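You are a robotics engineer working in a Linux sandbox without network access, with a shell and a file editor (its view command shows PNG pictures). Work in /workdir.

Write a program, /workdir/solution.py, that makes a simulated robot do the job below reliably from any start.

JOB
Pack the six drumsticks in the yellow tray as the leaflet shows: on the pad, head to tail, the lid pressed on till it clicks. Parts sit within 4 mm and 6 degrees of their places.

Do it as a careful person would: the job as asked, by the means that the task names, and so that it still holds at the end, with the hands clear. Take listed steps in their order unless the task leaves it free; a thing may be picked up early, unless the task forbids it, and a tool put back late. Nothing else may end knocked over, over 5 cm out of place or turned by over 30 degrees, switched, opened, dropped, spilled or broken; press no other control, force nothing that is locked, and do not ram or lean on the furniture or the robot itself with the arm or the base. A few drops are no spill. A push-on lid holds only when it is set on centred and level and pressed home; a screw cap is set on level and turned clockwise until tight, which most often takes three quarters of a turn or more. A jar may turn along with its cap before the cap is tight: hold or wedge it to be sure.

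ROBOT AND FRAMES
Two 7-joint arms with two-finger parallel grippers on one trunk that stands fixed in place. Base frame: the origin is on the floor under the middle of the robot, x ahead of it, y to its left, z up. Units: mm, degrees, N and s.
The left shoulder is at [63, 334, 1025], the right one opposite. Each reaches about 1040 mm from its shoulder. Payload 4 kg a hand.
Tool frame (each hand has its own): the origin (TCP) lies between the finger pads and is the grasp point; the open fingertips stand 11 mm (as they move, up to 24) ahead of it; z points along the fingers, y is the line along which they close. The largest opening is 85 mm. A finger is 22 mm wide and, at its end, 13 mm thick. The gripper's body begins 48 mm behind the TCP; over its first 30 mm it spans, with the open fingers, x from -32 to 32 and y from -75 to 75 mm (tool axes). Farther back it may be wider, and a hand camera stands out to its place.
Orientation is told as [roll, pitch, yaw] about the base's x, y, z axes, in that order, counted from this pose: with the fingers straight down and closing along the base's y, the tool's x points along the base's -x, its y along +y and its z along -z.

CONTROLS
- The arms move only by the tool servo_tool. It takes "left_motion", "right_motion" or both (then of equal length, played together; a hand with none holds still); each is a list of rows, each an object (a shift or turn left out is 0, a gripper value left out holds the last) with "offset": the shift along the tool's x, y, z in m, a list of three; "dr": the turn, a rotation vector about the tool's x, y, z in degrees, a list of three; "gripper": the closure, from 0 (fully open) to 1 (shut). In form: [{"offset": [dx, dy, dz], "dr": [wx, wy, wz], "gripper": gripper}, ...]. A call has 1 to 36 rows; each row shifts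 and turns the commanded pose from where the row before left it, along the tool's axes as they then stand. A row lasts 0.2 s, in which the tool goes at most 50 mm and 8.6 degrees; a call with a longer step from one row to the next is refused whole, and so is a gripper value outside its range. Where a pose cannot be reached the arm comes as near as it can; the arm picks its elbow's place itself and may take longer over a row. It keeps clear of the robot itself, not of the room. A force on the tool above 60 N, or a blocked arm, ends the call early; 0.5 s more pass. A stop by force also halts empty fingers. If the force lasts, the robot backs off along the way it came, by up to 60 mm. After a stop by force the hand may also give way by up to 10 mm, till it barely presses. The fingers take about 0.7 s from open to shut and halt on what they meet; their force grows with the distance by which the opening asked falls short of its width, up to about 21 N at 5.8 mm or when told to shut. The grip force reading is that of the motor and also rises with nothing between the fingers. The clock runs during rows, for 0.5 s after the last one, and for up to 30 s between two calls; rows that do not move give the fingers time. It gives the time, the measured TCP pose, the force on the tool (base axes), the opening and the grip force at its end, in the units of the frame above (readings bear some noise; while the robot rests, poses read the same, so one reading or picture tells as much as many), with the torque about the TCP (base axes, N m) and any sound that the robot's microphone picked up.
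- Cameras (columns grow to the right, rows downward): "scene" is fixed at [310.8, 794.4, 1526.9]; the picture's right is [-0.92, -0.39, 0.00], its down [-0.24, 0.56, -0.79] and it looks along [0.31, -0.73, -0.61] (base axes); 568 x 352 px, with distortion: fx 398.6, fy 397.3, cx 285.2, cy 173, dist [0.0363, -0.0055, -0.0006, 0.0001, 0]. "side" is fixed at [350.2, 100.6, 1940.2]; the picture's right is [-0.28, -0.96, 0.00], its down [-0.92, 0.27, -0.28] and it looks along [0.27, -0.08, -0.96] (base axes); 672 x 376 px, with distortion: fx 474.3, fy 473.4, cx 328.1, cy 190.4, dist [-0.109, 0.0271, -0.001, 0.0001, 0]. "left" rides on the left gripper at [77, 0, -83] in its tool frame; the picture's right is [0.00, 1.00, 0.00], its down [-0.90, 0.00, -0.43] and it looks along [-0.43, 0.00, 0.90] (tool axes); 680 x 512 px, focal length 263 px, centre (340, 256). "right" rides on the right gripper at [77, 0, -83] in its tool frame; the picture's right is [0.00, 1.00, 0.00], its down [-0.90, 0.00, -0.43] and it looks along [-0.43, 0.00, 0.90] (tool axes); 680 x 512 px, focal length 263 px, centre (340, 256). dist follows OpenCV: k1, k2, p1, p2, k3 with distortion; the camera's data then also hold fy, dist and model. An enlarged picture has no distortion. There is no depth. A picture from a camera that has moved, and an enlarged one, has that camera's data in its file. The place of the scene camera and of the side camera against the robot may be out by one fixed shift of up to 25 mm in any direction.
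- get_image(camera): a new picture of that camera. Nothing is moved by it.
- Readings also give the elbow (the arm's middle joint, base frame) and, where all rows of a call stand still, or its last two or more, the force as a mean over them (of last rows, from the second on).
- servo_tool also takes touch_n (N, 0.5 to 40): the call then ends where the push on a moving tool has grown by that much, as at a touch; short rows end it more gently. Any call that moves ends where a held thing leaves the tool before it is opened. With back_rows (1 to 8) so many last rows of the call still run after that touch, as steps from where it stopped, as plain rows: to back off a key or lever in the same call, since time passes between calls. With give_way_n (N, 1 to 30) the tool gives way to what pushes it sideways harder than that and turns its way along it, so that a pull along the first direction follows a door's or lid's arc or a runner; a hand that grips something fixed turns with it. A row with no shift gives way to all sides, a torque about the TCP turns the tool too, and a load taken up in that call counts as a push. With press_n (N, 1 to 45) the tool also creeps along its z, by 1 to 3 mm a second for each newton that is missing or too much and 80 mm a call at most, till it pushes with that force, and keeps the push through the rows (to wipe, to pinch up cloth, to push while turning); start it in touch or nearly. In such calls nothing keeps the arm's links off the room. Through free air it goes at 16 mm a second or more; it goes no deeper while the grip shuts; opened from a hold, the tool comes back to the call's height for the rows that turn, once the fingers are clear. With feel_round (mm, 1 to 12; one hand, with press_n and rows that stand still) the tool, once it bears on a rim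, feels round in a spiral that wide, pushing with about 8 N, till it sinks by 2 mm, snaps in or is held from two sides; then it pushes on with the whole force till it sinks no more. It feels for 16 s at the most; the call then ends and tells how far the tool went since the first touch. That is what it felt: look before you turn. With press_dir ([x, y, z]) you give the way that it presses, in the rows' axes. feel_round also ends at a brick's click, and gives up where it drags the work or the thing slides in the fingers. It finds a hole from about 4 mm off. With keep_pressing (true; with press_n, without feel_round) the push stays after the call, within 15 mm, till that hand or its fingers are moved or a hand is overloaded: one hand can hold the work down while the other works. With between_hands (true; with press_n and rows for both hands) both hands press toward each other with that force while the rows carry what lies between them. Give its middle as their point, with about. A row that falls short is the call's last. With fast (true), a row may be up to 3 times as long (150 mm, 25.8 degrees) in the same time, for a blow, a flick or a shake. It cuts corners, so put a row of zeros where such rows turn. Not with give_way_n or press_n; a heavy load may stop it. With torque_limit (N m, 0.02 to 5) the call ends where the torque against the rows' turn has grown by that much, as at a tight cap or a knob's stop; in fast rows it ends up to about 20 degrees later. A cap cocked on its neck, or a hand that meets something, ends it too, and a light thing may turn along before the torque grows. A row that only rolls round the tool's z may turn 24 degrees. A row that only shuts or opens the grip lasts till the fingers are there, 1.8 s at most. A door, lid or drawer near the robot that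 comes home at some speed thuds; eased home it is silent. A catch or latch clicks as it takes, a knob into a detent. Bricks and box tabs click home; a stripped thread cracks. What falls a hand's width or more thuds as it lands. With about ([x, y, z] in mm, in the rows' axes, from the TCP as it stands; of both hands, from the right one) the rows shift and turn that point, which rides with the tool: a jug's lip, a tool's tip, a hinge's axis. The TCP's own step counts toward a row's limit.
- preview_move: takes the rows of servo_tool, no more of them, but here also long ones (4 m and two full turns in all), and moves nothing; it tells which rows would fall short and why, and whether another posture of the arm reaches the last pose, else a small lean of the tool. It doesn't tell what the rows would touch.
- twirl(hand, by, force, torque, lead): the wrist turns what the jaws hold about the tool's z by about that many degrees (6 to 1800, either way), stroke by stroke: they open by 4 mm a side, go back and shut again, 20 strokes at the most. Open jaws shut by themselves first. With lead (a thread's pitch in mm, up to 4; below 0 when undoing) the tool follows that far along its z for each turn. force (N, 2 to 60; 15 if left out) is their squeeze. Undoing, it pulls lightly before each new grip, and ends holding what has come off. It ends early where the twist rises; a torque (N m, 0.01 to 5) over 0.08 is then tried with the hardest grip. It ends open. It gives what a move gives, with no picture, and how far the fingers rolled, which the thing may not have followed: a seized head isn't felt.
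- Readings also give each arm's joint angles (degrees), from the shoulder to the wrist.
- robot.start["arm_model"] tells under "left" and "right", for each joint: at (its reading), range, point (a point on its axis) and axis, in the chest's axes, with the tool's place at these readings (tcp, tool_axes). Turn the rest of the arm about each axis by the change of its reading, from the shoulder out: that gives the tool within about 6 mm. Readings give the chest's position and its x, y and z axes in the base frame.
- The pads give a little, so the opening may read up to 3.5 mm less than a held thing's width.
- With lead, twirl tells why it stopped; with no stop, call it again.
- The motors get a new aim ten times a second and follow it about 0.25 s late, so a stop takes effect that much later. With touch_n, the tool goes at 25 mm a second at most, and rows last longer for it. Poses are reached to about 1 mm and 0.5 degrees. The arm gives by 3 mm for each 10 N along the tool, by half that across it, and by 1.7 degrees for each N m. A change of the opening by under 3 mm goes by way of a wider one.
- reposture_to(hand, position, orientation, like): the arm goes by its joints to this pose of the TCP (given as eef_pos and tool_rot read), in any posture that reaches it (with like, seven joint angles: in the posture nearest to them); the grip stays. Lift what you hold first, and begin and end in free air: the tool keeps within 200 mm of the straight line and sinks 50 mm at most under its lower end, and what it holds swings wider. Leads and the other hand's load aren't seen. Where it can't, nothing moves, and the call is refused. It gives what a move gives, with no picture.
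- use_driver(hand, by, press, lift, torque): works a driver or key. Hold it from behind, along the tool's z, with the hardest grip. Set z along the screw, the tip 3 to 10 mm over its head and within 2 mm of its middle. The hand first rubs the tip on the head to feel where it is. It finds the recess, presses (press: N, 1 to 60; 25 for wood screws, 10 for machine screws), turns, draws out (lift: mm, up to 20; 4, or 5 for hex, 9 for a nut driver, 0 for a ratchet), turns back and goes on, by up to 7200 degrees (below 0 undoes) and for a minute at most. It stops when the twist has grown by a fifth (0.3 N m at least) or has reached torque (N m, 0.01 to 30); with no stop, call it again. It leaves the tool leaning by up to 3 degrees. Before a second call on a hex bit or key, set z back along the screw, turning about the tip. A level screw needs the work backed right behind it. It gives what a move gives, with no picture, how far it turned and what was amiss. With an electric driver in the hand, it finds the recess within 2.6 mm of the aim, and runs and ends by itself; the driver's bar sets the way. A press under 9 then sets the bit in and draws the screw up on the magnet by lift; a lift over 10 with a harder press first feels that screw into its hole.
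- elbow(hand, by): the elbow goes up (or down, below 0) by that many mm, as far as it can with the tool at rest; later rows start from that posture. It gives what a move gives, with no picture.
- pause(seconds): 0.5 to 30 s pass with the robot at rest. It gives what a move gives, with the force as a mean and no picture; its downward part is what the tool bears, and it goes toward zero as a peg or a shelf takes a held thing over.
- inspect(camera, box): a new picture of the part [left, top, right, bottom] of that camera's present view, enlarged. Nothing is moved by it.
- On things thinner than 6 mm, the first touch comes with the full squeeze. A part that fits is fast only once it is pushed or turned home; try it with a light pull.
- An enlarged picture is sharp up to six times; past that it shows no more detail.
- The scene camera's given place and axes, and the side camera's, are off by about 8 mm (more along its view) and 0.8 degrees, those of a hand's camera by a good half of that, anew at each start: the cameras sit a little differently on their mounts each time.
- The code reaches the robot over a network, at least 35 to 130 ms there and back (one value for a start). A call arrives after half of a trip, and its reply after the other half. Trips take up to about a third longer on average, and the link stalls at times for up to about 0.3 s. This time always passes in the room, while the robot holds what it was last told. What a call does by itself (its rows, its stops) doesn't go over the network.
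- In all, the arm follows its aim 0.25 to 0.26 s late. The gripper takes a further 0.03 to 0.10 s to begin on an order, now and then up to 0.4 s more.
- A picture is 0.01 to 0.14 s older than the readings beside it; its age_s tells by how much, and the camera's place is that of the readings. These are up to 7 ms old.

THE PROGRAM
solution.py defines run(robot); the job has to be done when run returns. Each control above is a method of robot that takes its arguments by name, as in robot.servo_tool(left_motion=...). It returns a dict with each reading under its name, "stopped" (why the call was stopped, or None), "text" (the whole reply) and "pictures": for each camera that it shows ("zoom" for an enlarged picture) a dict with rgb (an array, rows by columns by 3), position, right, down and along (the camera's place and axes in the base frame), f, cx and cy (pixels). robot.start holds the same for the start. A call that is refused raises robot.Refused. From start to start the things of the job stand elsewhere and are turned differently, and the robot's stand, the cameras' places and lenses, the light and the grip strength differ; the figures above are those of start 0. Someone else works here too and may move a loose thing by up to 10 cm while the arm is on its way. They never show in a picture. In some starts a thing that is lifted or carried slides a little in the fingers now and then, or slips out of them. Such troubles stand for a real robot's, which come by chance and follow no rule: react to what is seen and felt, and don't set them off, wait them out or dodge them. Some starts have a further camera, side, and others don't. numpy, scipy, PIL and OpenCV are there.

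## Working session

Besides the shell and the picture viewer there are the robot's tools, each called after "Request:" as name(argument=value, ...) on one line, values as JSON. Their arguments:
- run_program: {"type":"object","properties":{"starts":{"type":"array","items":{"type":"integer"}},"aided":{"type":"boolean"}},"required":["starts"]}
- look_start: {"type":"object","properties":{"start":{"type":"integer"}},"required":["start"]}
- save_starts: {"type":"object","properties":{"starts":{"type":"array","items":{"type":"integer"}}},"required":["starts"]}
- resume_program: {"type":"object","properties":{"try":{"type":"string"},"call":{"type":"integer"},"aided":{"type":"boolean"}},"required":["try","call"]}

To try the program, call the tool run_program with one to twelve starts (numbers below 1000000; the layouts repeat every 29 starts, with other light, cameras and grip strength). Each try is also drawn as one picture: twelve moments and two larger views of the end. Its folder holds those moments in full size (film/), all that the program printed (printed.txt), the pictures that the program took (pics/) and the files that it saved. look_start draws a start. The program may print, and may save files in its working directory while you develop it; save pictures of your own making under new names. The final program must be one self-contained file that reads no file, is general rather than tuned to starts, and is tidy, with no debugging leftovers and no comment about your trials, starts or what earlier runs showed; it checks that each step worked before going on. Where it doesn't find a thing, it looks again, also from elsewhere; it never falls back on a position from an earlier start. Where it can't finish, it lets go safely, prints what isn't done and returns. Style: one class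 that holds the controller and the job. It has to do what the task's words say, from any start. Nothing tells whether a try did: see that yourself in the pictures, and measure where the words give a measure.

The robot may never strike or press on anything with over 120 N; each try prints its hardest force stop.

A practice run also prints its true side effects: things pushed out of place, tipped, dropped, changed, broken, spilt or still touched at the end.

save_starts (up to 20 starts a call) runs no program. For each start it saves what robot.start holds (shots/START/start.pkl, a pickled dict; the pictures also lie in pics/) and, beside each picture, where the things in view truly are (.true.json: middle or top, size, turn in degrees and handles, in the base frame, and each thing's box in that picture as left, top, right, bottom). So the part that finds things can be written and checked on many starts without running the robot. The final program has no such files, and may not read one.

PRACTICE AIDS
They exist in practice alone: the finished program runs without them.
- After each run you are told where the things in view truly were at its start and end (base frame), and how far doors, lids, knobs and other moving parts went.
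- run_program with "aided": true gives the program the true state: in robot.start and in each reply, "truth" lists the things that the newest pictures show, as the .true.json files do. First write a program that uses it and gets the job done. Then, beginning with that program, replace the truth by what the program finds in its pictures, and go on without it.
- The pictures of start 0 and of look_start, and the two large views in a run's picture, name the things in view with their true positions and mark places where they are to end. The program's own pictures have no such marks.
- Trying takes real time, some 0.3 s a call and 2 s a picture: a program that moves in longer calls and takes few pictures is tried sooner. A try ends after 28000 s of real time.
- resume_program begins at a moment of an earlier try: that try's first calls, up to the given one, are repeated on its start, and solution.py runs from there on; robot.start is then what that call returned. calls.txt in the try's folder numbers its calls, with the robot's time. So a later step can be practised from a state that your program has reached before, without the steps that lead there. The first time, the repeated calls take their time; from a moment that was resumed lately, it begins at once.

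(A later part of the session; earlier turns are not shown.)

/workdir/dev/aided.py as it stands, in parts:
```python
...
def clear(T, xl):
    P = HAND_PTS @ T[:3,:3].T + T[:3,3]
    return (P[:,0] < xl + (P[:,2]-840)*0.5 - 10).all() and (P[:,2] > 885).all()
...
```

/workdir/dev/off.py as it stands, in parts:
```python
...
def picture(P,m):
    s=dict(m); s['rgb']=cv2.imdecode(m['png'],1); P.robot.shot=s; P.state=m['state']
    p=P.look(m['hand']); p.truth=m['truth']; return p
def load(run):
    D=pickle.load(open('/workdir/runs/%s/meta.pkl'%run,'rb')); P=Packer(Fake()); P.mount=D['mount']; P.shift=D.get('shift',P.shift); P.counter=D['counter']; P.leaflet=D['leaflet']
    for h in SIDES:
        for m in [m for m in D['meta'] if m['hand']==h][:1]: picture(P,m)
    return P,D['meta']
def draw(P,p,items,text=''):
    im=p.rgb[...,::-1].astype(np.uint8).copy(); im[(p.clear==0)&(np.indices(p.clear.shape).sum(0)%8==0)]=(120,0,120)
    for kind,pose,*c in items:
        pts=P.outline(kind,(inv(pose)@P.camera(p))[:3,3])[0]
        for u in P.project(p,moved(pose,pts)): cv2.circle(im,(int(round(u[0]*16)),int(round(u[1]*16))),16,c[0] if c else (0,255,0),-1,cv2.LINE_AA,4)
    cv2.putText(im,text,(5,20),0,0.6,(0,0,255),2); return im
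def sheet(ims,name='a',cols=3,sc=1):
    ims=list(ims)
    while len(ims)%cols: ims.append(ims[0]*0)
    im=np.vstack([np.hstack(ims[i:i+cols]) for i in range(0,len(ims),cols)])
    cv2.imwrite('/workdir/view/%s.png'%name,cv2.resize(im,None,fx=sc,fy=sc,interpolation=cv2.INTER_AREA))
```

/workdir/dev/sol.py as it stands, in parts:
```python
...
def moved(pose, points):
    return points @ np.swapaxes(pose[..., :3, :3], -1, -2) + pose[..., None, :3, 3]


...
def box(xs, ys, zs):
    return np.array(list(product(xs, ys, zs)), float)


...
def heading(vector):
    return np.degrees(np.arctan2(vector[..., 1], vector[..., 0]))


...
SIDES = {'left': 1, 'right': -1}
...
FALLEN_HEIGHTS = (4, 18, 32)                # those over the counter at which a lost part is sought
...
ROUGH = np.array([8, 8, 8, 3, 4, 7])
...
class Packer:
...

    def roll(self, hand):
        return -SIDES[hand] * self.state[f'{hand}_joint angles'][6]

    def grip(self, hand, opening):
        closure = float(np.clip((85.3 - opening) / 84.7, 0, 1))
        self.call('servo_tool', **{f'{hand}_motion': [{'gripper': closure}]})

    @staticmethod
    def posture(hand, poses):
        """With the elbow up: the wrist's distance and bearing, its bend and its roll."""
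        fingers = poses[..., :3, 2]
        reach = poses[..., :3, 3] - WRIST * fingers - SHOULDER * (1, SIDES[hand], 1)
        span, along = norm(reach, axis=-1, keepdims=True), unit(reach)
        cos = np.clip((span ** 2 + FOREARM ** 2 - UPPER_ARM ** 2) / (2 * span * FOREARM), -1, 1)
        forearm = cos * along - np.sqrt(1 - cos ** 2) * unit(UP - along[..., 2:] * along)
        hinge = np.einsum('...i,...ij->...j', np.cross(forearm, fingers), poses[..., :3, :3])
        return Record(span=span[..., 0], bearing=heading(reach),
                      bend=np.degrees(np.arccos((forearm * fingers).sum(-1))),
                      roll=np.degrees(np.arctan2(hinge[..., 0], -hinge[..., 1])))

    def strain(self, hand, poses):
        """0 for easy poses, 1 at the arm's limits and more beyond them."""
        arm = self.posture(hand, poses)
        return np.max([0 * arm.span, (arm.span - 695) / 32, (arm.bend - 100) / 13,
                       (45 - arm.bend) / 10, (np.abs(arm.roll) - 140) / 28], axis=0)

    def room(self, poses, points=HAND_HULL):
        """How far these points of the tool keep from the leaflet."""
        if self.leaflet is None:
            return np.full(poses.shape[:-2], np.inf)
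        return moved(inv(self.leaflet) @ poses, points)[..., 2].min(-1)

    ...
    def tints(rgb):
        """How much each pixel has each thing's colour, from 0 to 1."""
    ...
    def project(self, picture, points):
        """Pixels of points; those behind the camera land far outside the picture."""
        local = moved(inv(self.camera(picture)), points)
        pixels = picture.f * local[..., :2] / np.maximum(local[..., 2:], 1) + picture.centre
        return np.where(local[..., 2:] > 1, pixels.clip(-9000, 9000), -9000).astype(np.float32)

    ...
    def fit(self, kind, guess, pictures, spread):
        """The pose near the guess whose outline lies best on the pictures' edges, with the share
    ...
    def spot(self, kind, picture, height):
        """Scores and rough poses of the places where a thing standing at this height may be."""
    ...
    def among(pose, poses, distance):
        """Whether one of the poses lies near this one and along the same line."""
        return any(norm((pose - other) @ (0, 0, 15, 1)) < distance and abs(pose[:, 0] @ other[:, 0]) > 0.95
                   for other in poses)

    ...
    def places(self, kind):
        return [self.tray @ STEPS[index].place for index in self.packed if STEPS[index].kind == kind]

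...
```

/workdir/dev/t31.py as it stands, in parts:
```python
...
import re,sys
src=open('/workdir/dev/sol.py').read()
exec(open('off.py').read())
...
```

```bash
cd /workdir && echo 1002; awk '$1>=233 && $1<=252' runs/024_start1002/log.txt | cut -c1-170; echo 1005;  awk '$1>=332 && $1<=512' runs/024_start1005/log.txt | grep -v ' find ' | cut -c1-190; echo 1003; awk '$1>=86 && $1<=200' runs/024_start1003/log.txt | grep -v -e ' find ' -e calib -e leaflet | cut -c1-170
```

```text
1002
  233   EXAMINE #46 was 0 true ? views 3 0:93 -180:92 31:84 -31:83
  233 == step 3 drumstick right at [ 699. -193.  844.] slopes [-0.  0.] flip 0 lean [ 5. 20.] cost 66 
  237     #47 refind drumstick sup 0.94 view 1.00 moved [-0.1 -0.   0.6  0.  -0.1 -0. ] 
  243     #48 refind drumstick sup 0.91 view 0.57 moved [0.1 0.2 0.6 0.  0.  0.2] 
  246   pick True w 45.1 38.7
  249     #49 check_load drumstick sup 0.71 view 0.44 moved [-1.6 -0.2  2.1  0.1  1.   0.3] 
  250     #50 check_load drumstick sup 0.67 view 0.43 moved [-1.5 -0.2  2.2  0.   0.6  0.3] 
  251     #51 check_load drumstick sup 0.70 view 0.43 moved [-1.5 -0.2  2.2  0.   0.8  0.3] 
  251   PLACE failed
1005
  332     #65 track_tray tray sup 0.98 view 1.00 moved [-0.4 -0.3  0.1  0.  -0.   0.1] 
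  332   review #65 [0, 1, 2, 3, 4] (0.82 -0.2 -0.3 0.8 0.0 -0.1) (0.86 0.1 0.2 0.7 -0.0 0.2) (0.91 0.4 -0.3 0.7 0.0 -0.0) (0.83 -0.6 -0.5 0.5 0.0 0.1)
  332 == step 5 drumstick right at [ 709. -209.  845.] slopes [-0.  0.] flip 0 lean [-0. 15.] cost 37 
  338     #66 refind drumstick sup 0.92 view 1.00 moved [ 0.1 -0.1 -0.2  0.   0.2  0.1] 
  344     #67 refind drumstick sup 0.84 view 0.62 moved [ 0.2  0.3  0.2 -0.  -0.   0.2] 
  348   pick True w 45.2 27.9
  352     #68 check_load drumstick sup 0.64 view 0.46 moved [-2.3 -0.5  4.7  0.1  4.   0.4] 
  352     #68 track_tray tray sup 0.98 view 0.63 moved [-0.1 -0.1 -0.   0.   0.   0.1] 
  358     #69 check_load drumstick sup 0.87 view 0.47 moved [-0.2  0.2 -0.5 -0.   0.1 -0.3] 
  358     #69 track_tray tray sup 0.98 view 0.57 moved [-0.  -0.1 -0.1 -0.  -0.   0. ] 
  360     #70 check_load drumstick sup 0.87 view 0.47 moved [ 0.   0.1 -0.1  0.   0.2 -0. ] 
  360     #70 track_tray tray sup 0.98 view 0.56 moved [ 0.1  0.1 -0.2 -0.  -0.   0. ] 
  365     #71 check_load drumstick sup 0.84 view 0.48 moved [ 0.1 -0.2 -0.7  0.   0.1  0.1] 
  365     #71 track_tray tray sup 0.92 view 0.56 moved [-0.1  0.  -0.1 -0.  -0.  -0. ] 
  365   let go [18.2  1.3 17.7] J [18.1, 67.1, -50.4, 34.4, 36.7, 82.2, 48.6]
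  370     #72 track_tray tray sup 0.97 view 0.98 moved [ 0.  -0.4  0.1  0.  -0.  -0.1] 
  372     #73 track_tray tray sup 0.98 view 1.00 moved [ 0.4  0.4  0.1  0.  -0.   0.1] 
  372   review #73 [0, 1, 2, 3, 4] (0.81 -0.3 -0.3 1.0 0.1 -0.1) (0.83 -0.0 0.3 0.8 0.0 0.6) (0.81 0.3 -0.1 0.9 -0.0 0.0) (0.83 -0.6 -0.4 0.6 -0.0 -0.0) (0.78 2.5 -1.1 1.0 0.0 -0.5)
  380   EXAMINE #76 was 0 true ? views 3 31:85 0:84 180:83 -147:80
  385 == step 5 drumstick left at [655.  32. 852.] slopes [-1. 31.] flip 0 lean [-25.  -5.] cost 168 ASIDE [ 543. -227.  845.]
  390     #77 refind drumstick sup 0.84 view 1.00 moved [  0.1  -7.4   0.8 -30.9   0.5   2.5] 
  390   pick False w 62.1 0.1
  392     #78 track_tray tray sup 0.96 view 0.98 moved [-0.6  0.1  0.1 -0.   0.   0. ] 
  392   review #78 [0, 1, 2, 3, 4, 5] (0.81 -0.5 0.1 0.1 0.0 0.1) (0.86 -0.4 0.1 0.1 0.0 0.4) (0.89 0.1 -0.7 0.3 0.0 -0.0) (0.82 0.0 -0.5 0.2 0.0 0.3) (0.85 2.5 -0.7 0.4 0.0 -0.2)
  392 == step 6 drumstick left at [ 529. -110.  840.] slopes [-0.  0.] flip 0 lean [ 5. -5.] cost 17 
  397     #79 refind drumstick sup 0.88 view 1.00 moved [ 0.6  0.2  0.5 -0.   0.1  0.1] 
  404     #80 refind drumstick sup 0.87 view 0.93 moved [ 0.1 -0.   0.2  0.  -0.  -0. ] 
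  407   pick True w 30.0 0.0
  408   PLACE failed
  408 SEEK drumstick [ 529. -110.  900.]
  412   stock #81 drumstick 1 of 1 [735. 414. 838.]
  429     #83 track_tray tray sup 0.98 view 1.00 moved [ 0.2 -0.1  0.  -0.  -0.   0. ] 
  433     #84 track_tray tray sup 0.98 view 0.90 moved [0.1 0.2 0.  0.  0.  0.1] 
  433   review #84 [0, 1, 2, 3, 4, 5] (0.80 -0.3 -0.1 0.7 0.1 -0.2) (0.84 -0.1 0.3 0.6 0.0 0.3) (0.80 0.2 -0.2 0.7 -0.0 -0.1) (0.82 -0.4 -0.5 0.5 -0.0 0.2) (0.82 2.5 -1.0 1.0 0.0 -0.4) (0.32
  441   stock #85 drumstick 0 of 1
  441   EXAMINE #87 was -30 true ? views 3 31:6 -147:6 0:4 180:4
  453     #88 track_tray tray sup 0.96 view 1.00 moved [ 0.2 -0.3  0.  -0.  -0.   0. ] 
  456     #89 track_tray tray sup 0.97 view 0.97 moved [-0.3 -0.2  0.1  0.   0.  -0. ] 
  456   review #89 [0, 1, 2, 3, 4, 5] (0.80 -0.0 -0.2 0.4 0.0 -0.0) (0.82 0.3 0.2 0.4 -0.0 0.6) (0.84 0.6 -0.4 0.5 -0.0 0.2) (0.82 -0.7 -0.4 0.2 0.0 0.1) (0.81 2.2 -0.6 0.7 0.0 -0.2) (0.22 -
  456 SEEK drumstick [631.  31. 840.]
  462   stock #90 drumstick 0 of 1
  462 SURVEY
  495   stock #92 drumstick 1 of 1 [ 532. -109.  841.]
  511   EXAMINE #100 was 0 true ? views 3 0:92 -180:90 31:87 -147:84
  511 == step 6 drumstick left at [ 531. -109.  841.] slopes [-0.  0.] flip 0 lean [ 5. -5.] cost 17 
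1003
   86   stock #0 pad 1 of 1 [556. 355. 858.]
   86   stock #0 drumstick 6 of 6 [ 709. -297.  845.] [ 606. -510.  842.] [ 575. -296.  845.] [ 579. -382.  846.] [ 577. -207.  845.] [709. -81. 842.]
   86   stock #0 lid 1 of 1 [691. 365. 845.]
   86 == step 0 pad left at [556. 355. 858.] slopes [ 0. -0.] flip 0 lean [0. 0.] cost 0 
  101     #18 refind pad sup 0.99 view 1.00 moved [ 0.2  0.3 -0.1 -0.1 -0.1 -0. ] 
  105     #19 refind pad sup 0.99 view 0.70 moved [-0.  -0.  -0.2 -0.   0.1 -0. ] 
  110   pick False w 64.4 0.0
  110 == step 0 pad left at [555. 355. 857.] slopes [-0. -0.] flip 0 lean [-0.  0.] cost 30 
  112     #20 refind pad sup 0.99 view 0.72 moved [-0.4 -1.2 -0.1 -0.  -0.   0.1] 
  117     #21 refind pad sup 0.99 view 0.47 moved [ 0.1  0.1 -0.1  0.  -0.  -0.1] 
  120   pick True w 55.9 23.7
  123     #22 check_load pad sup 0.99 view 0.36 moved [0.2 0.4 0.  0.1 0.3 0.2] 
  124     #23 check_load pad sup 0.99 view 0.36 moved [ 0.1  0.3 -0.1  0.2  0.4  0.1] 
  125     #24 check_load pad sup 0.99 view 0.36 moved [0.  0.4 0.  0.1 0.4 0.1] 
  125   PLACE failed
  129     #25 check_load pad sup 0.92 view 0.36 moved [ 0.4  1.6 -0.2  0.6  0.6  0.8] 
  134   STOP stopped in row 7 (left hand): the held thing left the tool; the commanded p [ 0.2 -0.5 12.9] [0.0, 0.3, 1.1]
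  135 SEEK pad [557. 355. 862.]
  139   stock #26 pad 1 of 1 [560. 356. 858.]
  139 == step 0 pad left at [560. 356. 858.] slopes [-0. -0.] flip 0 lean [-0.  0.] cost 30 
  143     #28 refind pad sup 0.99 view 0.72 moved [ 0.2  0.1 -0.2 -0.   0.1 -0. ] 
  150     #29 refind pad sup 0.99 view 0.46 moved [ 0.2 -0.1 -0.3  0.  -0.1  0. ] 
  153   pick True w 56.1 23.8
  156     #30 check_load pad sup 0.99 view 0.33 moved [ 0.1 -0.6 -0.2 -0.   0.3  0. ] 
  157     #31 check_load pad sup 0.99 view 0.37 moved [ 0.1 -0.7 -0.1  0.   0.1 -0. ] 
  158     #32 check_load pad sup 0.99 view 0.36 moved [ 0.2 -0.6 -0.2 -0.   0.1  0.1] 
  158   PLACE failed
  162     #33 check_load pad sup 0.98 view 0.36 moved [ 0.5 -0.7 -2.2  0.1  1.1 -0. ] 
  166   STOP stopped in row 6 (left hand): the force on the tool changed by as much as w [ 0.2 -0.3 12.8] [-0.3, 0.6, 0.7]
  168 SEEK pad [560. 357. 863.]
  172   stock #34 pad 1 of 1 [558. 356. 857.]
  172 == step 0 pad left at [558. 356. 857.] slopes [-0.  0.] flip 0 lean [-0.  0.] cost 30 
  177     #36 refind pad sup 0.99 view 0.74 moved [ 0.  -0.1 -0.   0.  -0.  -0. ] 
  181     #37 refind pad sup 0.99 view 0.48 moved [ 0.2  0.3  0.2  0.2  0.1 -0.1] 
  186   pick False w 64.4 0.0
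  186 == step 0 pad left at [558. 356. 857.] slopes [-0.  0.] flip 0 lean [ 0. -0.] cost 30 
  188     #38 refind pad sup 0.99 view 0.79 moved [ 0.  -6.6  0.   0.   0.1  1.6] 
  195     #39 refind pad sup 0.98 view 0.72 moved [ 0.1  0.3 -0.   0.   0.   0. ] 
  198   pick True w 56.1 23.7
```

```bash
cd /workdir && head -3 runs/024_start1003/calls.txt | cut -c1-300; awk '{print}' runs/024_start1003/calls.txt | grep -n -E ' (10[3-9]|110|18[0-6])\.[0-9]' | cut -c1-220; cd dev; cat > t41.py <<'E'
exec(open('off.py').read())
P,M=load('024_start1005'); ims=[]
for n in (81,82):
    m=M[n]; p=picture(P,m); ims.append(draw(P,p,[],'%d %s'%(n,m['caller'])))
P,M=load('024_start1003')
for n in (19,37):
    m=M[n]; p=picture(P,m); ims.append(draw(P,p,[],'%d %s'%(n,m['caller'])))
sheet(ims,cols=2,sc=0.9)
E
python t41.py
```

```text
1 5.6 s servo_tool
2 12.3 s servo_tool
3 12.4 s get_image
44:44 103.2 s servo_tool
45:45 105.2 s servo_tool
46:46 105.4 s get_image
47:47 106.7 s servo_tool
48:48 108.2 s servo_tool
49:49 110.0 s servo_tool
50:50 110.2 s preview_move
109:109 181.3 s servo_tool
110:110 181.4 s get_image
111:111 182.9 s servo_tool
112:112 184.2 s servo_tool
113:113 185.8 s servo_tool
114:114 186.0 s preview_move
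115:115 186.8 s servo_tool
```

View /workdir/view/a.png

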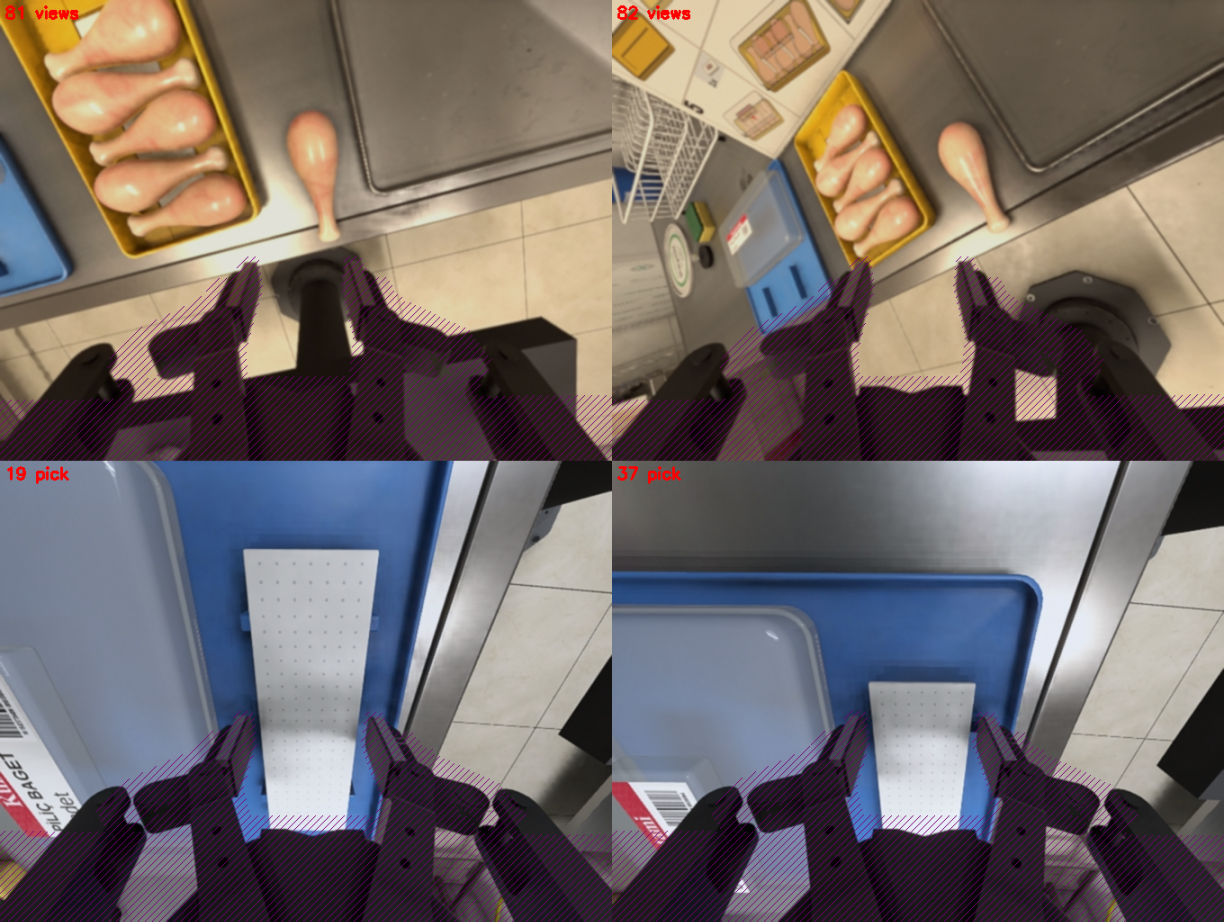

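```bash
cd /workdir/dev && cat > t44.py <<'E'
exec(open('off.py').read())
P,M=load('024_start1005'); pics=[picture(P,M[n]) for n in (81,82)]
P.tray=M[82]['tray']; P.packed=set(range(6))
known=P.places('drumstick')
hints=sorted([h for p,z in product(pics,P.counter+np.array(FALLEN_HEIGHTS)) for h in P.spot('drumstick',p,z) if P.room(h[1],np.zeros((1,3)))>0],key=lambda h:-h[0])
n=0;tried=[]
for s,pose in hints:
    if P.among(pose,known,20) or P.among(pose,tried,10): continue
    tried.append(pose)
    f=P.fit('drumstick',pose,pics,ROUGH); print('%.2f'%s,pose[:3,3].round(),round(heading(pose[:,0])),'sup %.2f view %.2f'%(f.support,f.in_view), f.pose[:3,3].round())
    n+=1
    if n==12: break
for p in pics:
    u=P.project(p,np.array([[531.,-109+0,870],[560,-109,870]])).round().astype(int)
    print([ (p.rgb[v,x].round(), p.tints['drumstick'][v,x]) for x,v in u])
print(P.balance)
E
python t44.py; cat > ../solution.py <<'E'
def run(robot):
    s=robot.start
    print(s['text'][:900])
E
```

```text
0.52 [423. 756. 844.] 90 sup 0.47 view 0.80 [428. 758. 855.]
0.50 [381. 234. 858.] 90 sup 0.30 view 0.74 [381. 231. 854.]
0.50 [345. -42. 858.] 100 sup 0.08 view 0.55 [347. -38. 856.]
0.50 [369. 252. 844.] 90 sup 0.29 view 0.73 [372. 250. 841.]
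0.49 [396. -81. 872.] -20 sup 0.20 view 0.85 [400. -73. 876.]
0.49 [393. 216. 872.] 90 sup 0.32 view 0.88 [405. 208. 863.]
0.49 [426. 708. 858.] 90 sup 0.52 view 0.73 [430. 710. 867.]
0.48 [432. 660. 872.] 90 sup 0.51 view 0.72 [433. 662. 879.]
0.47 [714. 339. 872.] 90 sup 0.59 view 1.00 [723. 335. 872.]
0.46 [ 345. -279.  872.] -100 sup 0.22 view 1.00 [ 355. -268.  852.]
0.46 [414. 168. 872.] -60 sup 0.16 view 0.68 [419. 164. 863.]
0.46 [402. 189. 858.] -60 sup 0.15 view 0.76 [411. 186. 848.]
[(array([226., 160., 118.], dtype=float32), np.float32(1.0)), (array([225., 212., 165.], dtype=float32), np.float32(0.0))]
[(array([225., 220., 180.], dtype=float32), np.float32(0.0)), (array([225., 195., 143.], dtype=float32), np.float32(0.19257417))]
{'left': array([0.9, 1.1, 1.1], dtype=float32), 'right': array([1., 1., 1.], dtype=float32)}
```

Request:
resume_program(try="024_start1003", call=47, aided=true)

```text
start 1003: the program ran to its end; ended at 107 s after 0 calls; force stops 0; side effects: pack pad is still touched; picture: runs/025_start1003/film.png
truly, at the start (base frame, mm): yellow meat tray middle [569.0, 5.0, 855.0], turned -87.0 degrees; white soaker pad middle [554.0, 356.0, 859.0], turned -86.0 degrees; chicken drumstick middle [576.0, -207.0, 862.0], turned 7.0 degrees; chicken drumstick middle [574.0, -295.0, 862.0], turned -12.0 degrees; chicken drumstick middle [578.0, -382.0, 862.0], turned 176.0 degrees; chicken drumstick middle [708.0, -80.0, 858.0], turned 85.0 degrees; chicken drumstick middle [708.0, -297.0, 862.0], turned 9.0 degrees; chicken drumstick middle [605.0, -510.0, 858.0], turned -165.0 degrees; clear pack lid middle [689.0, 366.0, 867.0], turned -86.0 degrees; steel chicken tray middle [642.0, -295.0, 846.0], turned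 -90.0 degrees
truly, at the end (base frame, mm): yellow meat tray middle [569.0, 5.0, 855.0], turned -87.0 degrees; white soaker pad middle [554.0, 356.0, 860.0], turned -86.0 degrees; chicken drumstick middle [576.0, -207.0, 862.0], turned 7.0 degrees; chicken drumstick middle [574.0, -295.0, 862.0], turned -12.0 degrees; chicken drumstick middle [578.0, -382.0, 862.0], turned 176.0 degrees; chicken drumstick middle [708.0, -80.0, 858.0], turned 85.0 degrees; chicken drumstick middle [708.0, -297.0, 862.0], turned 9.0 degrees; chicken drumstick middle [605.0, -510.0, 858.0], turned -165.0 degrees; clear pack lid middle [689.0, 366.0, 867.0], turned -86.0 degrees; blue parts tray middle [639.0, 362.0, 849.0], turned -86.0 degrees; sink plug middle [780.0, 640.0, 858.0], turned 0.0 degrees; sponge middle [860.0, 580.0, 856.0]; steel chicken tray middle [642.0, -295.0, 846.0], turned -90.0 degrees
time: 107.3
left_eef_pos: [554.1, 353.9, 878.8]
left_tool_rot: [-0.3, -0.1, 94.0]
left_ft_force: [0.2, -0.9, 0.1]
left_mean force: [0.21, 0.08, -0.12]
left_torque: [0.0, -0.01, -0.01]
left_gripper_width: 56.0
left_grip_force: 23.8
left_joint angles: [-10.3, 35.2, -11.9, 91.0, 8.5, 54.4, 81.6]
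left_elbow: [296.0, 377.6, 1368.6]
right_eef_pos: [399.7, -402.3, 1121.6]
right_tool_rot: [-0.2, 0.2, -179.7]
right_ft_force: [0.8, -0.2, -1.1]
right_mean force: [0.25, 0.19, 0.3]
right_torque: [-0.01, 0.01, -0.01]
right_gripper_width: 85.3
right_grip_force: 0.0
right_joint angles: [-49.7, 7.2, -42.7, 86.9, 4.7, 87.6, 7.3]
right_elbow: [89.5, -370.2, 1441.5]
left joints allow a turn about the tool's z of: [140.0, -310.0]
chest position: [0.0, -0.2, 1024.7]
chest axes: [[1.0, 0.0, 0.0], [0.0, 1.0, 0.0], [0.0, 0.0, 1.0]]
```

```bash
cd /workdir/dev && cat > t45.py <<'E'
exec(open('off.py').read())
P,M=load('024_start1005'); pics=[picture(P,M[n]) for n in (81,82)]
ims=[]
for p in pics:
    ims+= [draw(P,p,[]), cv2.cvtColor((p.tints['drumstick']*255).astype(np.uint8),cv2.COLOR_GRAY2BGR)]
sheet(ims,cols=2,sc=0.8)
P.tray=M[82]['tray']; P.packed=set(range(6))
for p,z in product(pics,P.counter+np.array(FALLEN_HEIGHTS)):
    print([('%.2f'%s,pose[:3,3].round(),round(heading(pose[:,0]))) for s,pose in P.spot('drumstick',p,z) if norm(pose[:2,3]-(531,-109))<60])
print({h:b.round(3).tolist() for h,b in P.balance.items()})
E
python t45.py
```

```text
[('0.29', array([ 498., -120.,  844.]), -160), ('0.24', array([ 573., -108.,  844.]), 0), ('0.30', array([ 534., -105.,  844.]), 160)]
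[('0.21', array([ 519., -147.,  858.]), -100), ('0.28', array([ 489., -126.,  858.]), -160), ('0.29', array([ 531., -114.,  858.]), -170), ('0.25', array([ 567., -108.,  858.]), 0), ('0.25', array([ 489., -102.,  858.]), -20)]
[('0.21', array([ 522., -147.,  872.]), -100), ('0.27', array([ 495., -123.,  872.]), -160), ('0.32', array([ 525., -114.,  872.]), -170), ('0.26', array([ 567., -108.,  872.]), 0), ('0.27', array([ 492., -102.,  872.]), -20)]
[('0.19', array([ 576., -147.,  844.]), -20), ('0.29', array([ 528., -129.,  844.]), 170), ('0.23', array([ 489., -123.,  844.]), 70), ('0.21', array([ 579., -123.,  844.]), 30), ('0.23', array([540., -84., 844.]), -150), ('0.34', array([558., -60., 844.]), 170)]
[('0.29', array([ 528., -129.,  858.]), 160), ('0.21', array([ 579., -126.,  858.]), 20), ('0.33', array([558., -69., 858.]), 170)]
[('0.28', array([ 513., -135.,  872.]), 170), ('0.20', array([ 573., -129.,  872.]), 20), ('0.33', array([552., -75., 872.]), 170), ('0.37', array([579., -75., 872.]), 10)]
{'left': [0.8859999775886536, 1.065999984741211, 1.0720000267028809], 'right': [0.984000027179718, 0.9909999966621399, 1.0260000228881836]}
```

View /workdir/view/a.png

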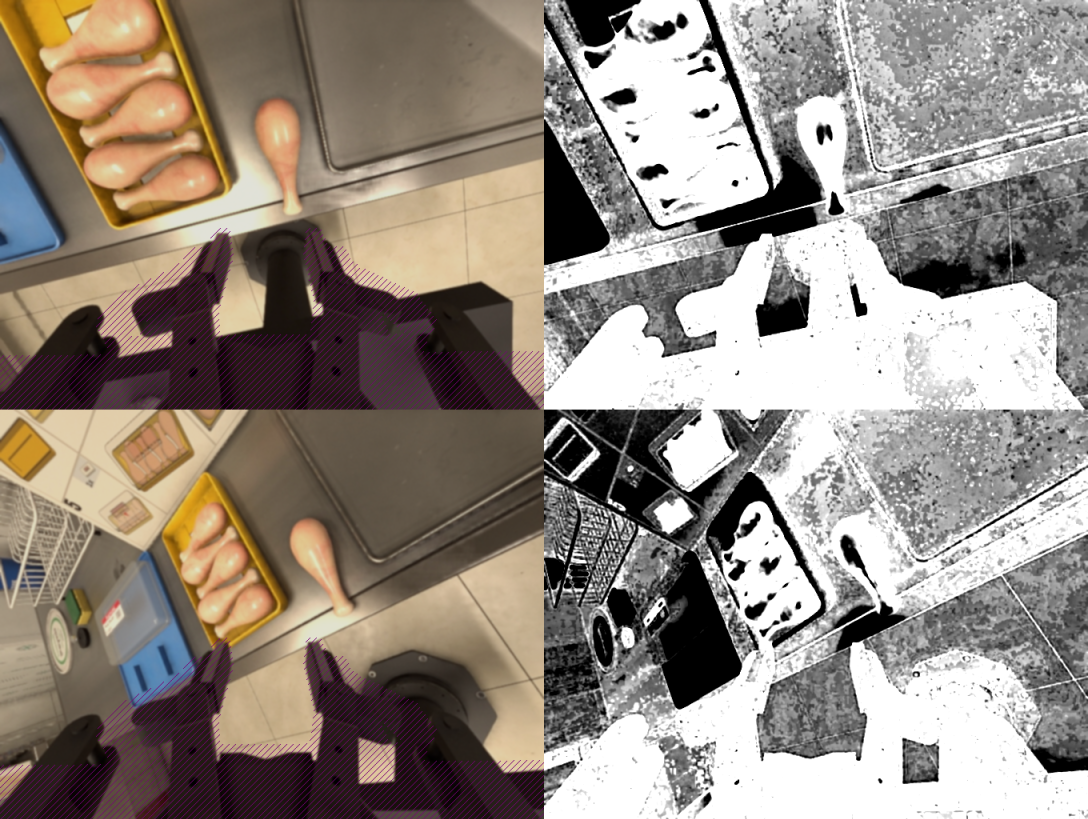

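```bash
cd /workdir/dev && cat > t46.py <<'E'
exec(open('off.py').read())
import glob
def old(rgb):
    top, low = rgb.max(2), rgb.min(2)
    grey = rgb[(low > 50) & (top < 240) & (low > 0.7 * top)]
    return np.median(grey.mean(1, keepdims=True) / grey, axis=0)
def new(rgb):
    px = rgb[(rgb.min(2) > 40) & (rgb.max(2) < 240)]
    bal=np.ones(3)
    for lim in (0.5,0.7,0.8,0.85,0.85):
        c=px*bal; g=px[c.min(1)>lim*c.max(1)]
        bal=np.median(g.mean(1,keepdims=True)/g,axis=0)
    return bal
out=[]
for r in sorted(glob.glob('../runs/02[1-4]_*/meta.pkl')):
    run=r.split('/')[2]; P,M=load(run)
    for h in SIDES:
        ms=[m for m in M if m['hand']==h]
        dec=lambda m: cv2.GaussianBlur(cv2.imdecode(m['png'],1).astype(np.float32),(0,0),0.8)
        cols=[]
        for m in [m for m in ms if m['caller']=='calibrate'][:6]:
            p=picture(P,m); pts=box(np.arange(-160,160,8),np.arange(-110,110,8),(0,)); pts=pts[(np.abs(pts[:,0])>140)|(np.abs(pts[:,1])>92)]
            W=moved(m['tray'],pts); W=W[W[:,0]>500]
            u=P.project(p,W).round().astype(int); ok=(u[:,0]>=0)&(u[:,0]<680)&(u[:,1]>=0)&(u[:,1]<512); u=u[ok]; u=u[p.clear[u[:,1],u[:,0]]>0]
            c=dec(m)[u[:,1],u[:,0]]; cols.append(c[(c.max(1)<240)&(c.min(1)>40)])
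        c=np.vstack(cols); ref=np.median(c/c.mean(1,keepdims=True),axis=0)
        first=dec(ms[0]); 
        f=lambda b:(ref*b)[0]-(ref*b)[2]
        out.append((run,h,ref[0]-ref[2],f(old(first)),f(new(first)),f(new(dec(ms[1]))),f(new(dec(ms[2]))),f(new(np.vstack([dec(m) for m in ms[:3]]))), np.std([f(new(dec(m)[::3,::3])) for m in ms[:30]])))
out.sort(key=lambda o:o[2])
for o in out[:4]+out[4:-10:5]+out[-10:]: print(o[0],o[1],*['%.2f'%v for v in o[2:]])
A=np.array([o[2:] for o in out]); print('mean',A.mean(0).round(3).tolist(),'std',A.std(0).round(3).tolist(),'max',np.abs(A).max(0).round(3).tolist())
E
python t46.py
```

```text
024_start1011 right -0.11 -0.04 -0.03 -0.03 -0.03 -0.03 0.02
023_start1 left -0.10 -0.01 -0.00 -0.02 -0.02 -0.02 0.02
024_start1004 left -0.09 -0.02 -0.01 -0.03 -0.02 -0.02 0.02
024_start1000 right -0.07 -0.03 -0.03 -0.02 -0.02 -0.02 0.02
022_start9 left -0.06 -0.01 -0.01 -0.03 -0.03 -0.02 0.02
024_start1006 right -0.03 -0.04 -0.04 -0.04 -0.04 -0.04 0.02
024_start1008 left 0.00 0.00 0.00 -0.02 -0.02 -0.01 0.04
024_start1001 left 0.04 -0.02 -0.02 -0.02 -0.04 -0.03 0.04
023_start8 right 0.07 -0.00 -0.01 -0.00 -0.01 -0.00 0.03
024_start1002 left 0.08 -0.01 -0.01 -0.01 -0.02 -0.01 0.05
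023_start6 right 0.09 0.02 0.02 0.02 0.01 0.02 0.02
022_start5 right 0.10 -0.01 -0.02 -0.01 -0.02 -0.02 0.01
023_start16 left 0.11 -0.00 -0.01 -0.02 -0.03 -0.02 0.06
023_start10 right 0.13 0.02 0.02 0.01 0.00 0.01 0.02
022_start0 left 0.13 0.01 0.01 -0.00 -0.01 -0.00 0.02
022_start5 left 0.14 -0.00 -0.01 -0.02 -0.02 -0.01 0.02
023_start4 left 0.14 0.00 -0.00 -0.01 -0.01 -0.01 0.02
022_start0 right 0.15 -0.02 -0.02 -0.02 -0.03 -0.02 0.01
024_start1009 left 0.15 0.03 0.02 0.01 0.02 0.02 0.02
023_start16 right 0.17 -0.00 -0.01 0.00 -0.00 -0.00 0.02
024_start1009 right 0.17 0.01 0.00 -0.00 -0.00 -0.00 0.02
024_start1005 left 0.51 0.31 0.03 0.02 0.02 0.02 0.05
mean [0.05999999865889549, 0.0, -0.007000000216066837, -0.012000000104308128, -0.01600000075995922, -0.010999999940395355, 0.024000000208616257] std [0.09600000083446503, 0.04600000008940697, 0.017000000923871994, 0.01600000075995922, 0.017000000923871994, 0.014999999664723873, 0.010999999940395355] max [0.5120000243186951, 0.3100000023841858, 0.04699999839067459, 0.05000000074505806, 0.0560000017285347, 0.05000000074505806, 0.05900000035762787]
```

```bash
cd /workdir && python - <<'E'
s=open('dev/sol.py').read()
def rep(a,b):
    global s
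    assert s.count(a)==1,(a,s.count(a)); s=s.replace(a,b)
rep("""            top, low = rgb.max(2), rgb.min(2)
            grey = rgb[(low > 50) & (top < 240) & (low > 0.7 * top)]
            self.balance[hand] = np.median(grey.mean(1, keepdims=True) / grey, axis=0)
""","""            self.balance[hand] = self.grey_balance(rgb)
""")
rep("""    @staticmethod
    def tints(rgb):""","""    @staticmethod
    def grey_balance(rgb):
        \"\"\"The gains of red, green and blue that make the commonest pale colour grey.\"\"\"
        colours, gains = rgb[(rgb.min(2) > 30) & (rgb.max(2) < 240)], np.ones(3, np.float32)
        for paleness in (0.3, 0.5, 0.7, 0.8, 0.85, 0.85):
            grey = colours[(colours * gains).min(1) > paleness * (colours * gains).max(1)]
            if len(grey):
                gains = np.median(grey.mean(1, keepdims=True) / grey, axis=0)
        return gains

    @staticmethod
    def tints(rgb):""")
open('dev/sol.py','w').write(s)
E
cd dev; python t44.py | head -4; ls ../shots | wc -l; ls ../shots/0; du -sh ../shots
```

```text
0.67 [ 534. -108.  844.] 180 sup 0.89 view 1.00 [ 531. -109.  842.]
0.64 [ 531. -108.  858.] 180 sup 0.89 view 1.00 [ 531. -109.  842.]
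0.58 [390. 216. 858.] 110 sup 0.37 view 0.84 [396. 219. 853.]
0.58 [396. 198. 872.] 110 sup 0.34 view 0.63 [398. 199. 874.]
32
pics
start.pkl
155M	../shots
```

Request:
save_starts(starts=[2000,2001,2002,2003,2004,2005,2006,2007,2008,2009,2010,2011,2012,2013,2014,2015,2016,2017,2018,2019])

```text
shots/2000: start.pkl, pics/000_scene.true.json, pics/000_right.true.json, pics/000_left.true.json, pics/000_side.true.json
shots/2001: start.pkl, pics/000_scene.true.json, pics/000_right.true.json, pics/000_left.true.json, pics/000_side.true.json
shots/2002: start.pkl, pics/000_scene.true.json, pics/000_right.true.json, pics/000_left.true.json, pics/000_side.true.json
shots/2003: start.pkl, pics/000_scene.true.json, pics/000_right.true.json, pics/000_left.true.json, pics/000_side.true.json
shots/2004: start.pkl, pics/000_scene.true.json, pics/000_right.true.json, pics/000_left.true.json, pics/000_side.true.json
shots/2005: start.pkl, pics/000_scene.true.json, pics/000_right.true.json, pics/000_left.true.json, pics/000_side.true.json
shots/2006: start.pkl, pics/000_scene.true.json, pics/000_right.true.json, pics/000_left.true.json, pics/000_side.true.json
shots/2007: start.pkl, pics/000_scene.true.json, pics/000_right.true.json, pics/000_left.true.json, pics/000_side.true.json
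shots/2008: start.pkl, pics/000_scene.true.json, pics/000_right.true.json, pics/000_left.true.json, pics/000_side.true.json
shots/2009: start.pkl, pics/000_scene.true.json, pics/000_right.true.json, pics/000_left.true.json, pics/000_side.true.json
shots/2010: start.pkl, pics/000_scene.true.json, pics/000_right.true.json, pics/000_left.true.json, pics/000_side.true.json
shots/2011: start.pkl, pics/000_scene.true.json, pics/000_right.true.json, pics/000_left.true.json, pics/000_side.true.json
shots/2012: start.pkl, pics/000_scene.true.json, pics/000_right.true.json, pics/000_left.true.json, pics/000_side.true.json
shots/2013: start.pkl, pics/000_scene.true.json, pics/000_right.true.json, pics/000_left.true.json, pics/000_side.true.json
shots/2014: start.pkl, pics/000_scene.true.json, pics/000_right.true.json, pics/000_left.true.json, pics/000_side.true.json
shots/2015: start.pkl, pics/000_scene.true.json, pics/000_right.true.json, pics/000_left.true.json, pics/000_side.true.json
shots/2016: start.pkl, pics/000_scene.true.json, pics/000_right.true.json, pics/000_left.true.json, pics/000_side.true.json
shots/2017: start.pkl, pics/000_scene.true.json, pics/000_right.true.json, pics/000_left.true.json, pics/000_side.true.json
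shots/2018: start.pkl, pics/000_scene.true.json, pics/000_right.true.json, pics/000_left.true.json, pics/000_side.true.json
shots/2019: start.pkl, pics/000_scene.true.json, pics/000_right.true.json, pics/000_left.true.json, pics/000_side.true.json
```

Request:
save_starts(starts=[2020,2021,2022,2023,2024,2025,2026,2027,2028,2029,2030,2031,2032,2033,2034,2035,2036,2037,2038,2039])

```text
shots/2020: start.pkl, pics/000_scene.true.json, pics/000_right.true.json, pics/000_left.true.json, pics/000_side.true.json
shots/2021: start.pkl, pics/000_scene.true.json, pics/000_right.true.json, pics/000_left.true.json, pics/000_side.true.json
shots/2022: start.pkl, pics/000_scene.true.json, pics/000_right.true.json, pics/000_left.true.json, pics/000_side.true.json
shots/2023: start.pkl, pics/000_scene.true.json, pics/000_right.true.json, pics/000_left.true.json, pics/000_side.true.json
shots/2024: start.pkl, pics/000_scene.true.json, pics/000_right.true.json, pics/000_left.true.json, pics/000_side.true.json
shots/2025: start.pkl, pics/000_scene.true.json, pics/000_right.true.json, pics/000_left.true.json, pics/000_side.true.json
shots/2026: start.pkl, pics/000_scene.true.json, pics/000_right.true.json, pics/000_left.true.json, pics/000_side.true.json
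shots/2027: start.pkl, pics/000_scene.true.json, pics/000_right.true.json, pics/000_left.true.json, pics/000_side.true.json
shots/2028: start.pkl, pics/000_scene.true.json, pics/000_right.true.json, pics/000_left.true.json, pics/000_side.true.json
shots/2029: start.pkl, pics/000_scene.true.json, pics/000_right.true.json, pics/000_left.true.json, pics/000_side.true.json
shots/2030: start.pkl, pics/000_scene.true.json, pics/000_right.true.json, pics/000_left.true.json, pics/000_side.true.json
shots/2031: start.pkl, pics/000_scene.true.json, pics/000_right.true.json, pics/000_left.true.json, pics/000_side.true.json
shots/2032: start.pkl, pics/000_scene.true.json, pics/000_right.true.json, pics/000_left.true.json, pics/000_side.true.json
shots/2033: start.pkl, pics/000_scene.true.json, pics/000_right.true.json, pics/000_left.true.json, pics/000_side.true.json
shots/2034: start.pkl, pics/000_scene.true.json, pics/000_right.true.json, pics/000_left.true.json, pics/000_side.true.json
shots/2035: start.pkl, pics/000_scene.true.json, pics/000_right.true.json, pics/000_left.true.json, pics/000_side.true.json
shots/2036: start.pkl, pics/000_scene.true.json, pics/000_right.true.json, pics/000_left.true.json, pics/000_side.true.json
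shots/2037: start.pkl, pics/000_scene.true.json, pics/000_right.true.json, pics/000_left.true.json, pics/000_side.true.json
shots/2038: start.pkl, pics/000_scene.true.json, pics/000_right.true.json, pics/000_left.true.json, pics/000_side.true.json
shots/2039: start.pkl, pics/000_scene.true.json, pics/000_right.true.json, pics/000_left.true.json, pics/000_side.true.json
```

Request:
save_starts(starts=[2040,2041,2042,2043,2044,2045,2046,2047,2048,2049,2050,2051,2052,2053,2054,2055,2056,2057,2058,2059])

```text
shots/2040: start.pkl, pics/000_scene.true.json, pics/000_right.true.json, pics/000_left.true.json, pics/000_side.true.json
shots/2041: start.pkl, pics/000_scene.true.json, pics/000_right.true.json, pics/000_left.true.json, pics/000_side.true.json
shots/2042: start.pkl, pics/000_scene.true.json, pics/000_right.true.json, pics/000_left.true.json, pics/000_side.true.json
shots/2043: start.pkl, pics/000_scene.true.json, pics/000_right.true.json, pics/000_left.true.json, pics/000_side.true.json
shots/2044: start.pkl, pics/000_scene.true.json, pics/000_right.true.json, pics/000_left.true.json, pics/000_side.true.json
shots/2045: start.pkl, pics/000_scene.true.json, pics/000_right.true.json, pics/000_left.true.json, pics/000_side.true.json
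shots/2046: start.pkl, pics/000_scene.true.json, pics/000_right.true.json, pics/000_left.true.json, pics/000_side.true.json
shots/2047: start.pkl, pics/000_scene.true.json, pics/000_right.true.json, pics/000_left.true.json, pics/000_side.true.json
shots/2048: start.pkl, pics/000_scene.true.json, pics/000_right.true.json, pics/000_left.true.json, pics/000_side.true.json
shots/2049: start.pkl, pics/000_scene.true.json, pics/000_right.true.json, pics/000_left.true.json, pics/000_side.true.json
shots/2050: start.pkl, pics/000_scene.true.json, pics/000_right.true.json, pics/000_left.true.json, pics/000_side.true.json
shots/2051: start.pkl, pics/000_scene.true.json, pics/000_right.true.json, pics/000_left.true.json, pics/000_side.true.json
shots/2052: start.pkl, pics/000_scene.true.json, pics/000_right.true.json, pics/000_left.true.json, pics/000_side.true.json
shots/2053: start.pkl, pics/000_scene.true.json, pics/000_right.true.json, pics/000_left.true.json, pics/000_side.true.json
shots/2054: start.pkl, pics/000_scene.true.json, pics/000_right.true.json, pics/000_left.true.json, pics/000_side.true.json
shots/2055: start.pkl, pics/000_scene.true.json, pics/000_right.true.json, pics/000_left.true.json, pics/000_side.true.json
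shots/2056: start.pkl, pics/000_scene.true.json, pics/000_right.true.json, pics/000_left.true.json, pics/000_side.true.json
shots/2057: start.pkl, pics/000_scene.true.json, pics/000_right.true.json, pics/000_left.true.json, pics/000_side.true.json
shots/2058: start.pkl, pics/000_scene.true.json, pics/000_right.true.json, pics/000_left.true.json, pics/000_side.true.json
shots/2059: start.pkl, pics/000_scene.true.json, pics/000_right.true.json, pics/000_left.true.json, pics/000_side.true.json
```

Request:
save_starts(starts=[2060,2061,2062,2063,2064,2065,2066,2067,2068,2069,2070,2071,2072,2073,2074,2075,2076,2077,2078,2079])

```text
shots/2060: start.pkl, pics/000_scene.true.json, pics/000_right.true.json, pics/000_left.true.json, pics/000_side.true.json
shots/2061: start.pkl, pics/000_scene.true.json, pics/000_right.true.json, pics/000_left.true.json, pics/000_side.true.json
shots/2062: start.pkl, pics/000_scene.true.json, pics/000_right.true.json, pics/000_left.true.json, pics/000_side.true.json
shots/2063: start.pkl, pics/000_scene.true.json, pics/000_right.true.json, pics/000_left.true.json, pics/000_side.true.json
shots/2064: start.pkl, pics/000_scene.true.json, pics/000_right.true.json, pics/000_left.true.json, pics/000_side.true.json
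shots/2065: start.pkl, pics/000_scene.true.json, pics/000_right.true.json, pics/000_left.true.json, pics/000_side.true.json
shots/2066: start.pkl, pics/000_scene.true.json, pics/000_right.true.json, pics/000_left.true.json, pics/000_side.true.json
shots/2067: start.pkl, pics/000_scene.true.json, pics/000_right.true.json, pics/000_left.true.json, pics/000_side.true.json
shots/2068: start.pkl, pics/000_scene.true.json, pics/000_right.true.json, pics/000_left.true.json, pics/000_side.true.json
shots/2069: start.pkl, pics/000_scene.true.json, pics/000_right.true.json, pics/000_left.true.json, pics/000_side.true.json
shots/2070: start.pkl, pics/000_scene.true.json, pics/000_right.true.json, pics/000_left.true.json, pics/000_side.true.json
shots/2071: start.pkl, pics/000_scene.true.json, pics/000_right.true.json, pics/000_left.true.json, pics/000_side.true.json
shots/2072: start.pkl, pics/000_scene.true.json, pics/000_right.true.json, pics/000_left.true.json, pics/000_side.true.json
shots/2073: start.pkl, pics/000_scene.true.json, pics/000_right.true.json, pics/000_left.true.json, pics/000_side.true.json
shots/2074: start.pkl, pics/000_scene.true.json, pics/000_right.true.json, pics/000_left.true.json, pics/000_side.true.json
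shots/2075: start.pkl, pics/000_scene.true.json, pics/000_right.true.json, pics/000_left.true.json, pics/000_side.true.json
shots/2076: start.pkl, pics/000_scene.true.json, pics/000_right.true.json, pics/000_left.true.json, pics/000_side.true.json
shots/2077: start.pkl, pics/000_scene.true.json, pics/000_right.true.json, pics/000_left.true.json, pics/000_side.true.json
shots/2078: start.pkl, pics/000_scene.true.json, pics/000_right.true.json, pics/000_left.true.json, pics/000_side.true.json
shots/2079: start.pkl, pics/000_scene.true.json, pics/000_right.true.json, pics/000_left.true.json, pics/000_side.true.json
```

Request:
save_starts(starts=[2080,2081,2082,2083,2084,2085,2086,2087,2088,2089,2090,2091,2092,2093,2094,2095,2096,2097,2098,2099])

```text
shots/2080: start.pkl, pics/000_scene.true.json, pics/000_right.true.json, pics/000_left.true.json, pics/000_side.true.json
shots/2081: start.pkl, pics/000_scene.true.json, pics/000_right.true.json, pics/000_left.true.json, pics/000_side.true.json
shots/2082: start.pkl, pics/000_scene.true.json, pics/000_right.true.json, pics/000_left.true.json, pics/000_side.true.json
shots/2083: start.pkl, pics/000_scene.true.json, pics/000_right.true.json, pics/000_left.true.json, pics/000_side.true.json
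shots/2084: start.pkl, pics/000_scene.true.json, pics/000_right.true.json, pics/000_left.true.json, pics/000_side.true.json
shots/2085: start.pkl, pics/000_scene.true.json, pics/000_right.true.json, pics/000_left.true.json, pics/000_side.true.json
shots/2086: start.pkl, pics/000_scene.true.json, pics/000_right.true.json, pics/000_left.true.json, pics/000_side.true.json
shots/2087: start.pkl, pics/000_scene.true.json, pics/000_right.true.json, pics/000_left.true.json, pics/000_side.true.json
shots/2088: start.pkl, pics/000_scene.true.json, pics/000_right.true.json, pics/000_left.true.json, pics/000_side.true.json
shots/2089: start.pkl, pics/000_scene.true.json, pics/000_right.true.json, pics/000_left.true.json, pics/000_side.true.json
shots/2090: start.pkl, pics/000_scene.true.json, pics/000_right.true.json, pics/000_left.true.json, pics/000_side.true.json
shots/2091: start.pkl, pics/000_scene.true.json, pics/000_right.true.json, pics/000_left.true.json, pics/000_side.true.json
shots/2092: start.pkl, pics/000_scene.true.json, pics/000_right.true.json, pics/000_left.true.json, pics/000_side.true.json
shots/2093: start.pkl, pics/000_scene.true.json, pics/000_right.true.json, pics/000_left.true.json, pics/000_side.true.json
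shots/2094: start.pkl, pics/000_scene.true.json, pics/000_right.true.json, pics/000_left.true.json, pics/000_side.true.json
shots/2095: start.pkl, pics/000_scene.true.json, pics/000_right.true.json, pics/000_left.true.json, pics/000_side.true.json
shots/2096: start.pkl, pics/000_scene.true.json, pics/000_right.true.json, pics/000_left.true.json, pics/000_side.true.json
shots/2097: start.pkl, pics/000_scene.true.json, pics/000_right.true.json, pics/000_left.true.json, pics/000_side.true.json
shots/2098: start.pkl, pics/000_scene.true.json, pics/000_right.true.json, pics/000_left.true.json, pics/000_side.true.json
shots/2099: start.pkl, pics/000_scene.true.json, pics/000_right.true.json, pics/000_left.true.json, pics/000_side.true.json
```

Request:
save_starts(starts=[2100,2101,2102,2103,2104,2105,2106,2107,2108,2109,2110,2111,2112,2113,2114,2115,2116,2117,2118,2119])

```text
shots/2100: start.pkl, pics/000_scene.true.json, pics/000_right.true.json, pics/000_left.true.json, pics/000_side.true.json
shots/2101: start.pkl, pics/000_scene.true.json, pics/000_right.true.json, pics/000_left.true.json, pics/000_side.true.json
shots/2102: start.pkl, pics/000_scene.true.json, pics/000_right.true.json, pics/000_left.true.json, pics/000_side.true.json
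shots/2103: start.pkl, pics/000_scene.true.json, pics/000_right.true.json, pics/000_left.true.json, pics/000_side.true.json
shots/2104: start.pkl, pics/000_scene.true.json, pics/000_right.true.json, pics/000_left.true.json, pics/000_side.true.json
shots/2105: start.pkl, pics/000_scene.true.json, pics/000_right.true.json, pics/000_left.true.json, pics/000_side.true.json
shots/2106: start.pkl, pics/000_scene.true.json, pics/000_right.true.json, pics/000_left.true.json, pics/000_side.true.json
shots/2107: start.pkl, pics/000_scene.true.json, pics/000_right.true.json, pics/000_left.true.json, pics/000_side.true.json
shots/2108: start.pkl, pics/000_scene.true.json, pics/000_right.true.json, pics/000_left.true.json, pics/000_side.true.json
shots/2109: start.pkl, pics/000_scene.true.json, pics/000_right.true.json, pics/000_left.true.json, pics/000_side.true.json
shots/2110: start.pkl, pics/000_scene.true.json, pics/000_right.true.json, pics/000_left.true.json, pics/000_side.true.json
shots/2111: start.pkl, pics/000_scene.true.json, pics/000_right.true.json, pics/000_left.true.json, pics/000_side.true.json
shots/2112: start.pkl, pics/000_scene.true.json, pics/000_right.true.json, pics/000_left.true.json, pics/000_side.true.json
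shots/2113: start.pkl, pics/000_scene.true.json, pics/000_right.true.json, pics/000_left.true.json, pics/000_side.true.json
shots/2114: start.pkl, pics/000_scene.true.json, pics/000_right.true.json, pics/000_left.true.json, pics/000_side.true.json
shots/2115: start.pkl, pics/000_scene.true.json, pics/000_right.true.json, pics/000_left.true.json, pics/000_side.true.json
shots/2116: start.pkl, pics/000_scene.true.json, pics/000_right.true.json, pics/000_left.true.json, pics/000_side.true.json
shots/2117: start.pkl, pics/000_scene.true.json, pics/000_right.true.json, pics/000_left.true.json, pics/000_side.true.json
shots/2118: start.pkl, pics/000_scene.true.json, pics/000_right.true.json, pics/000_left.true.json, pics/000_side.true.json
shots/2119: start.pkl, pics/000_scene.true.json, pics/000_right.true.json, pics/000_left.true.json, pics/000_side.true.json
```

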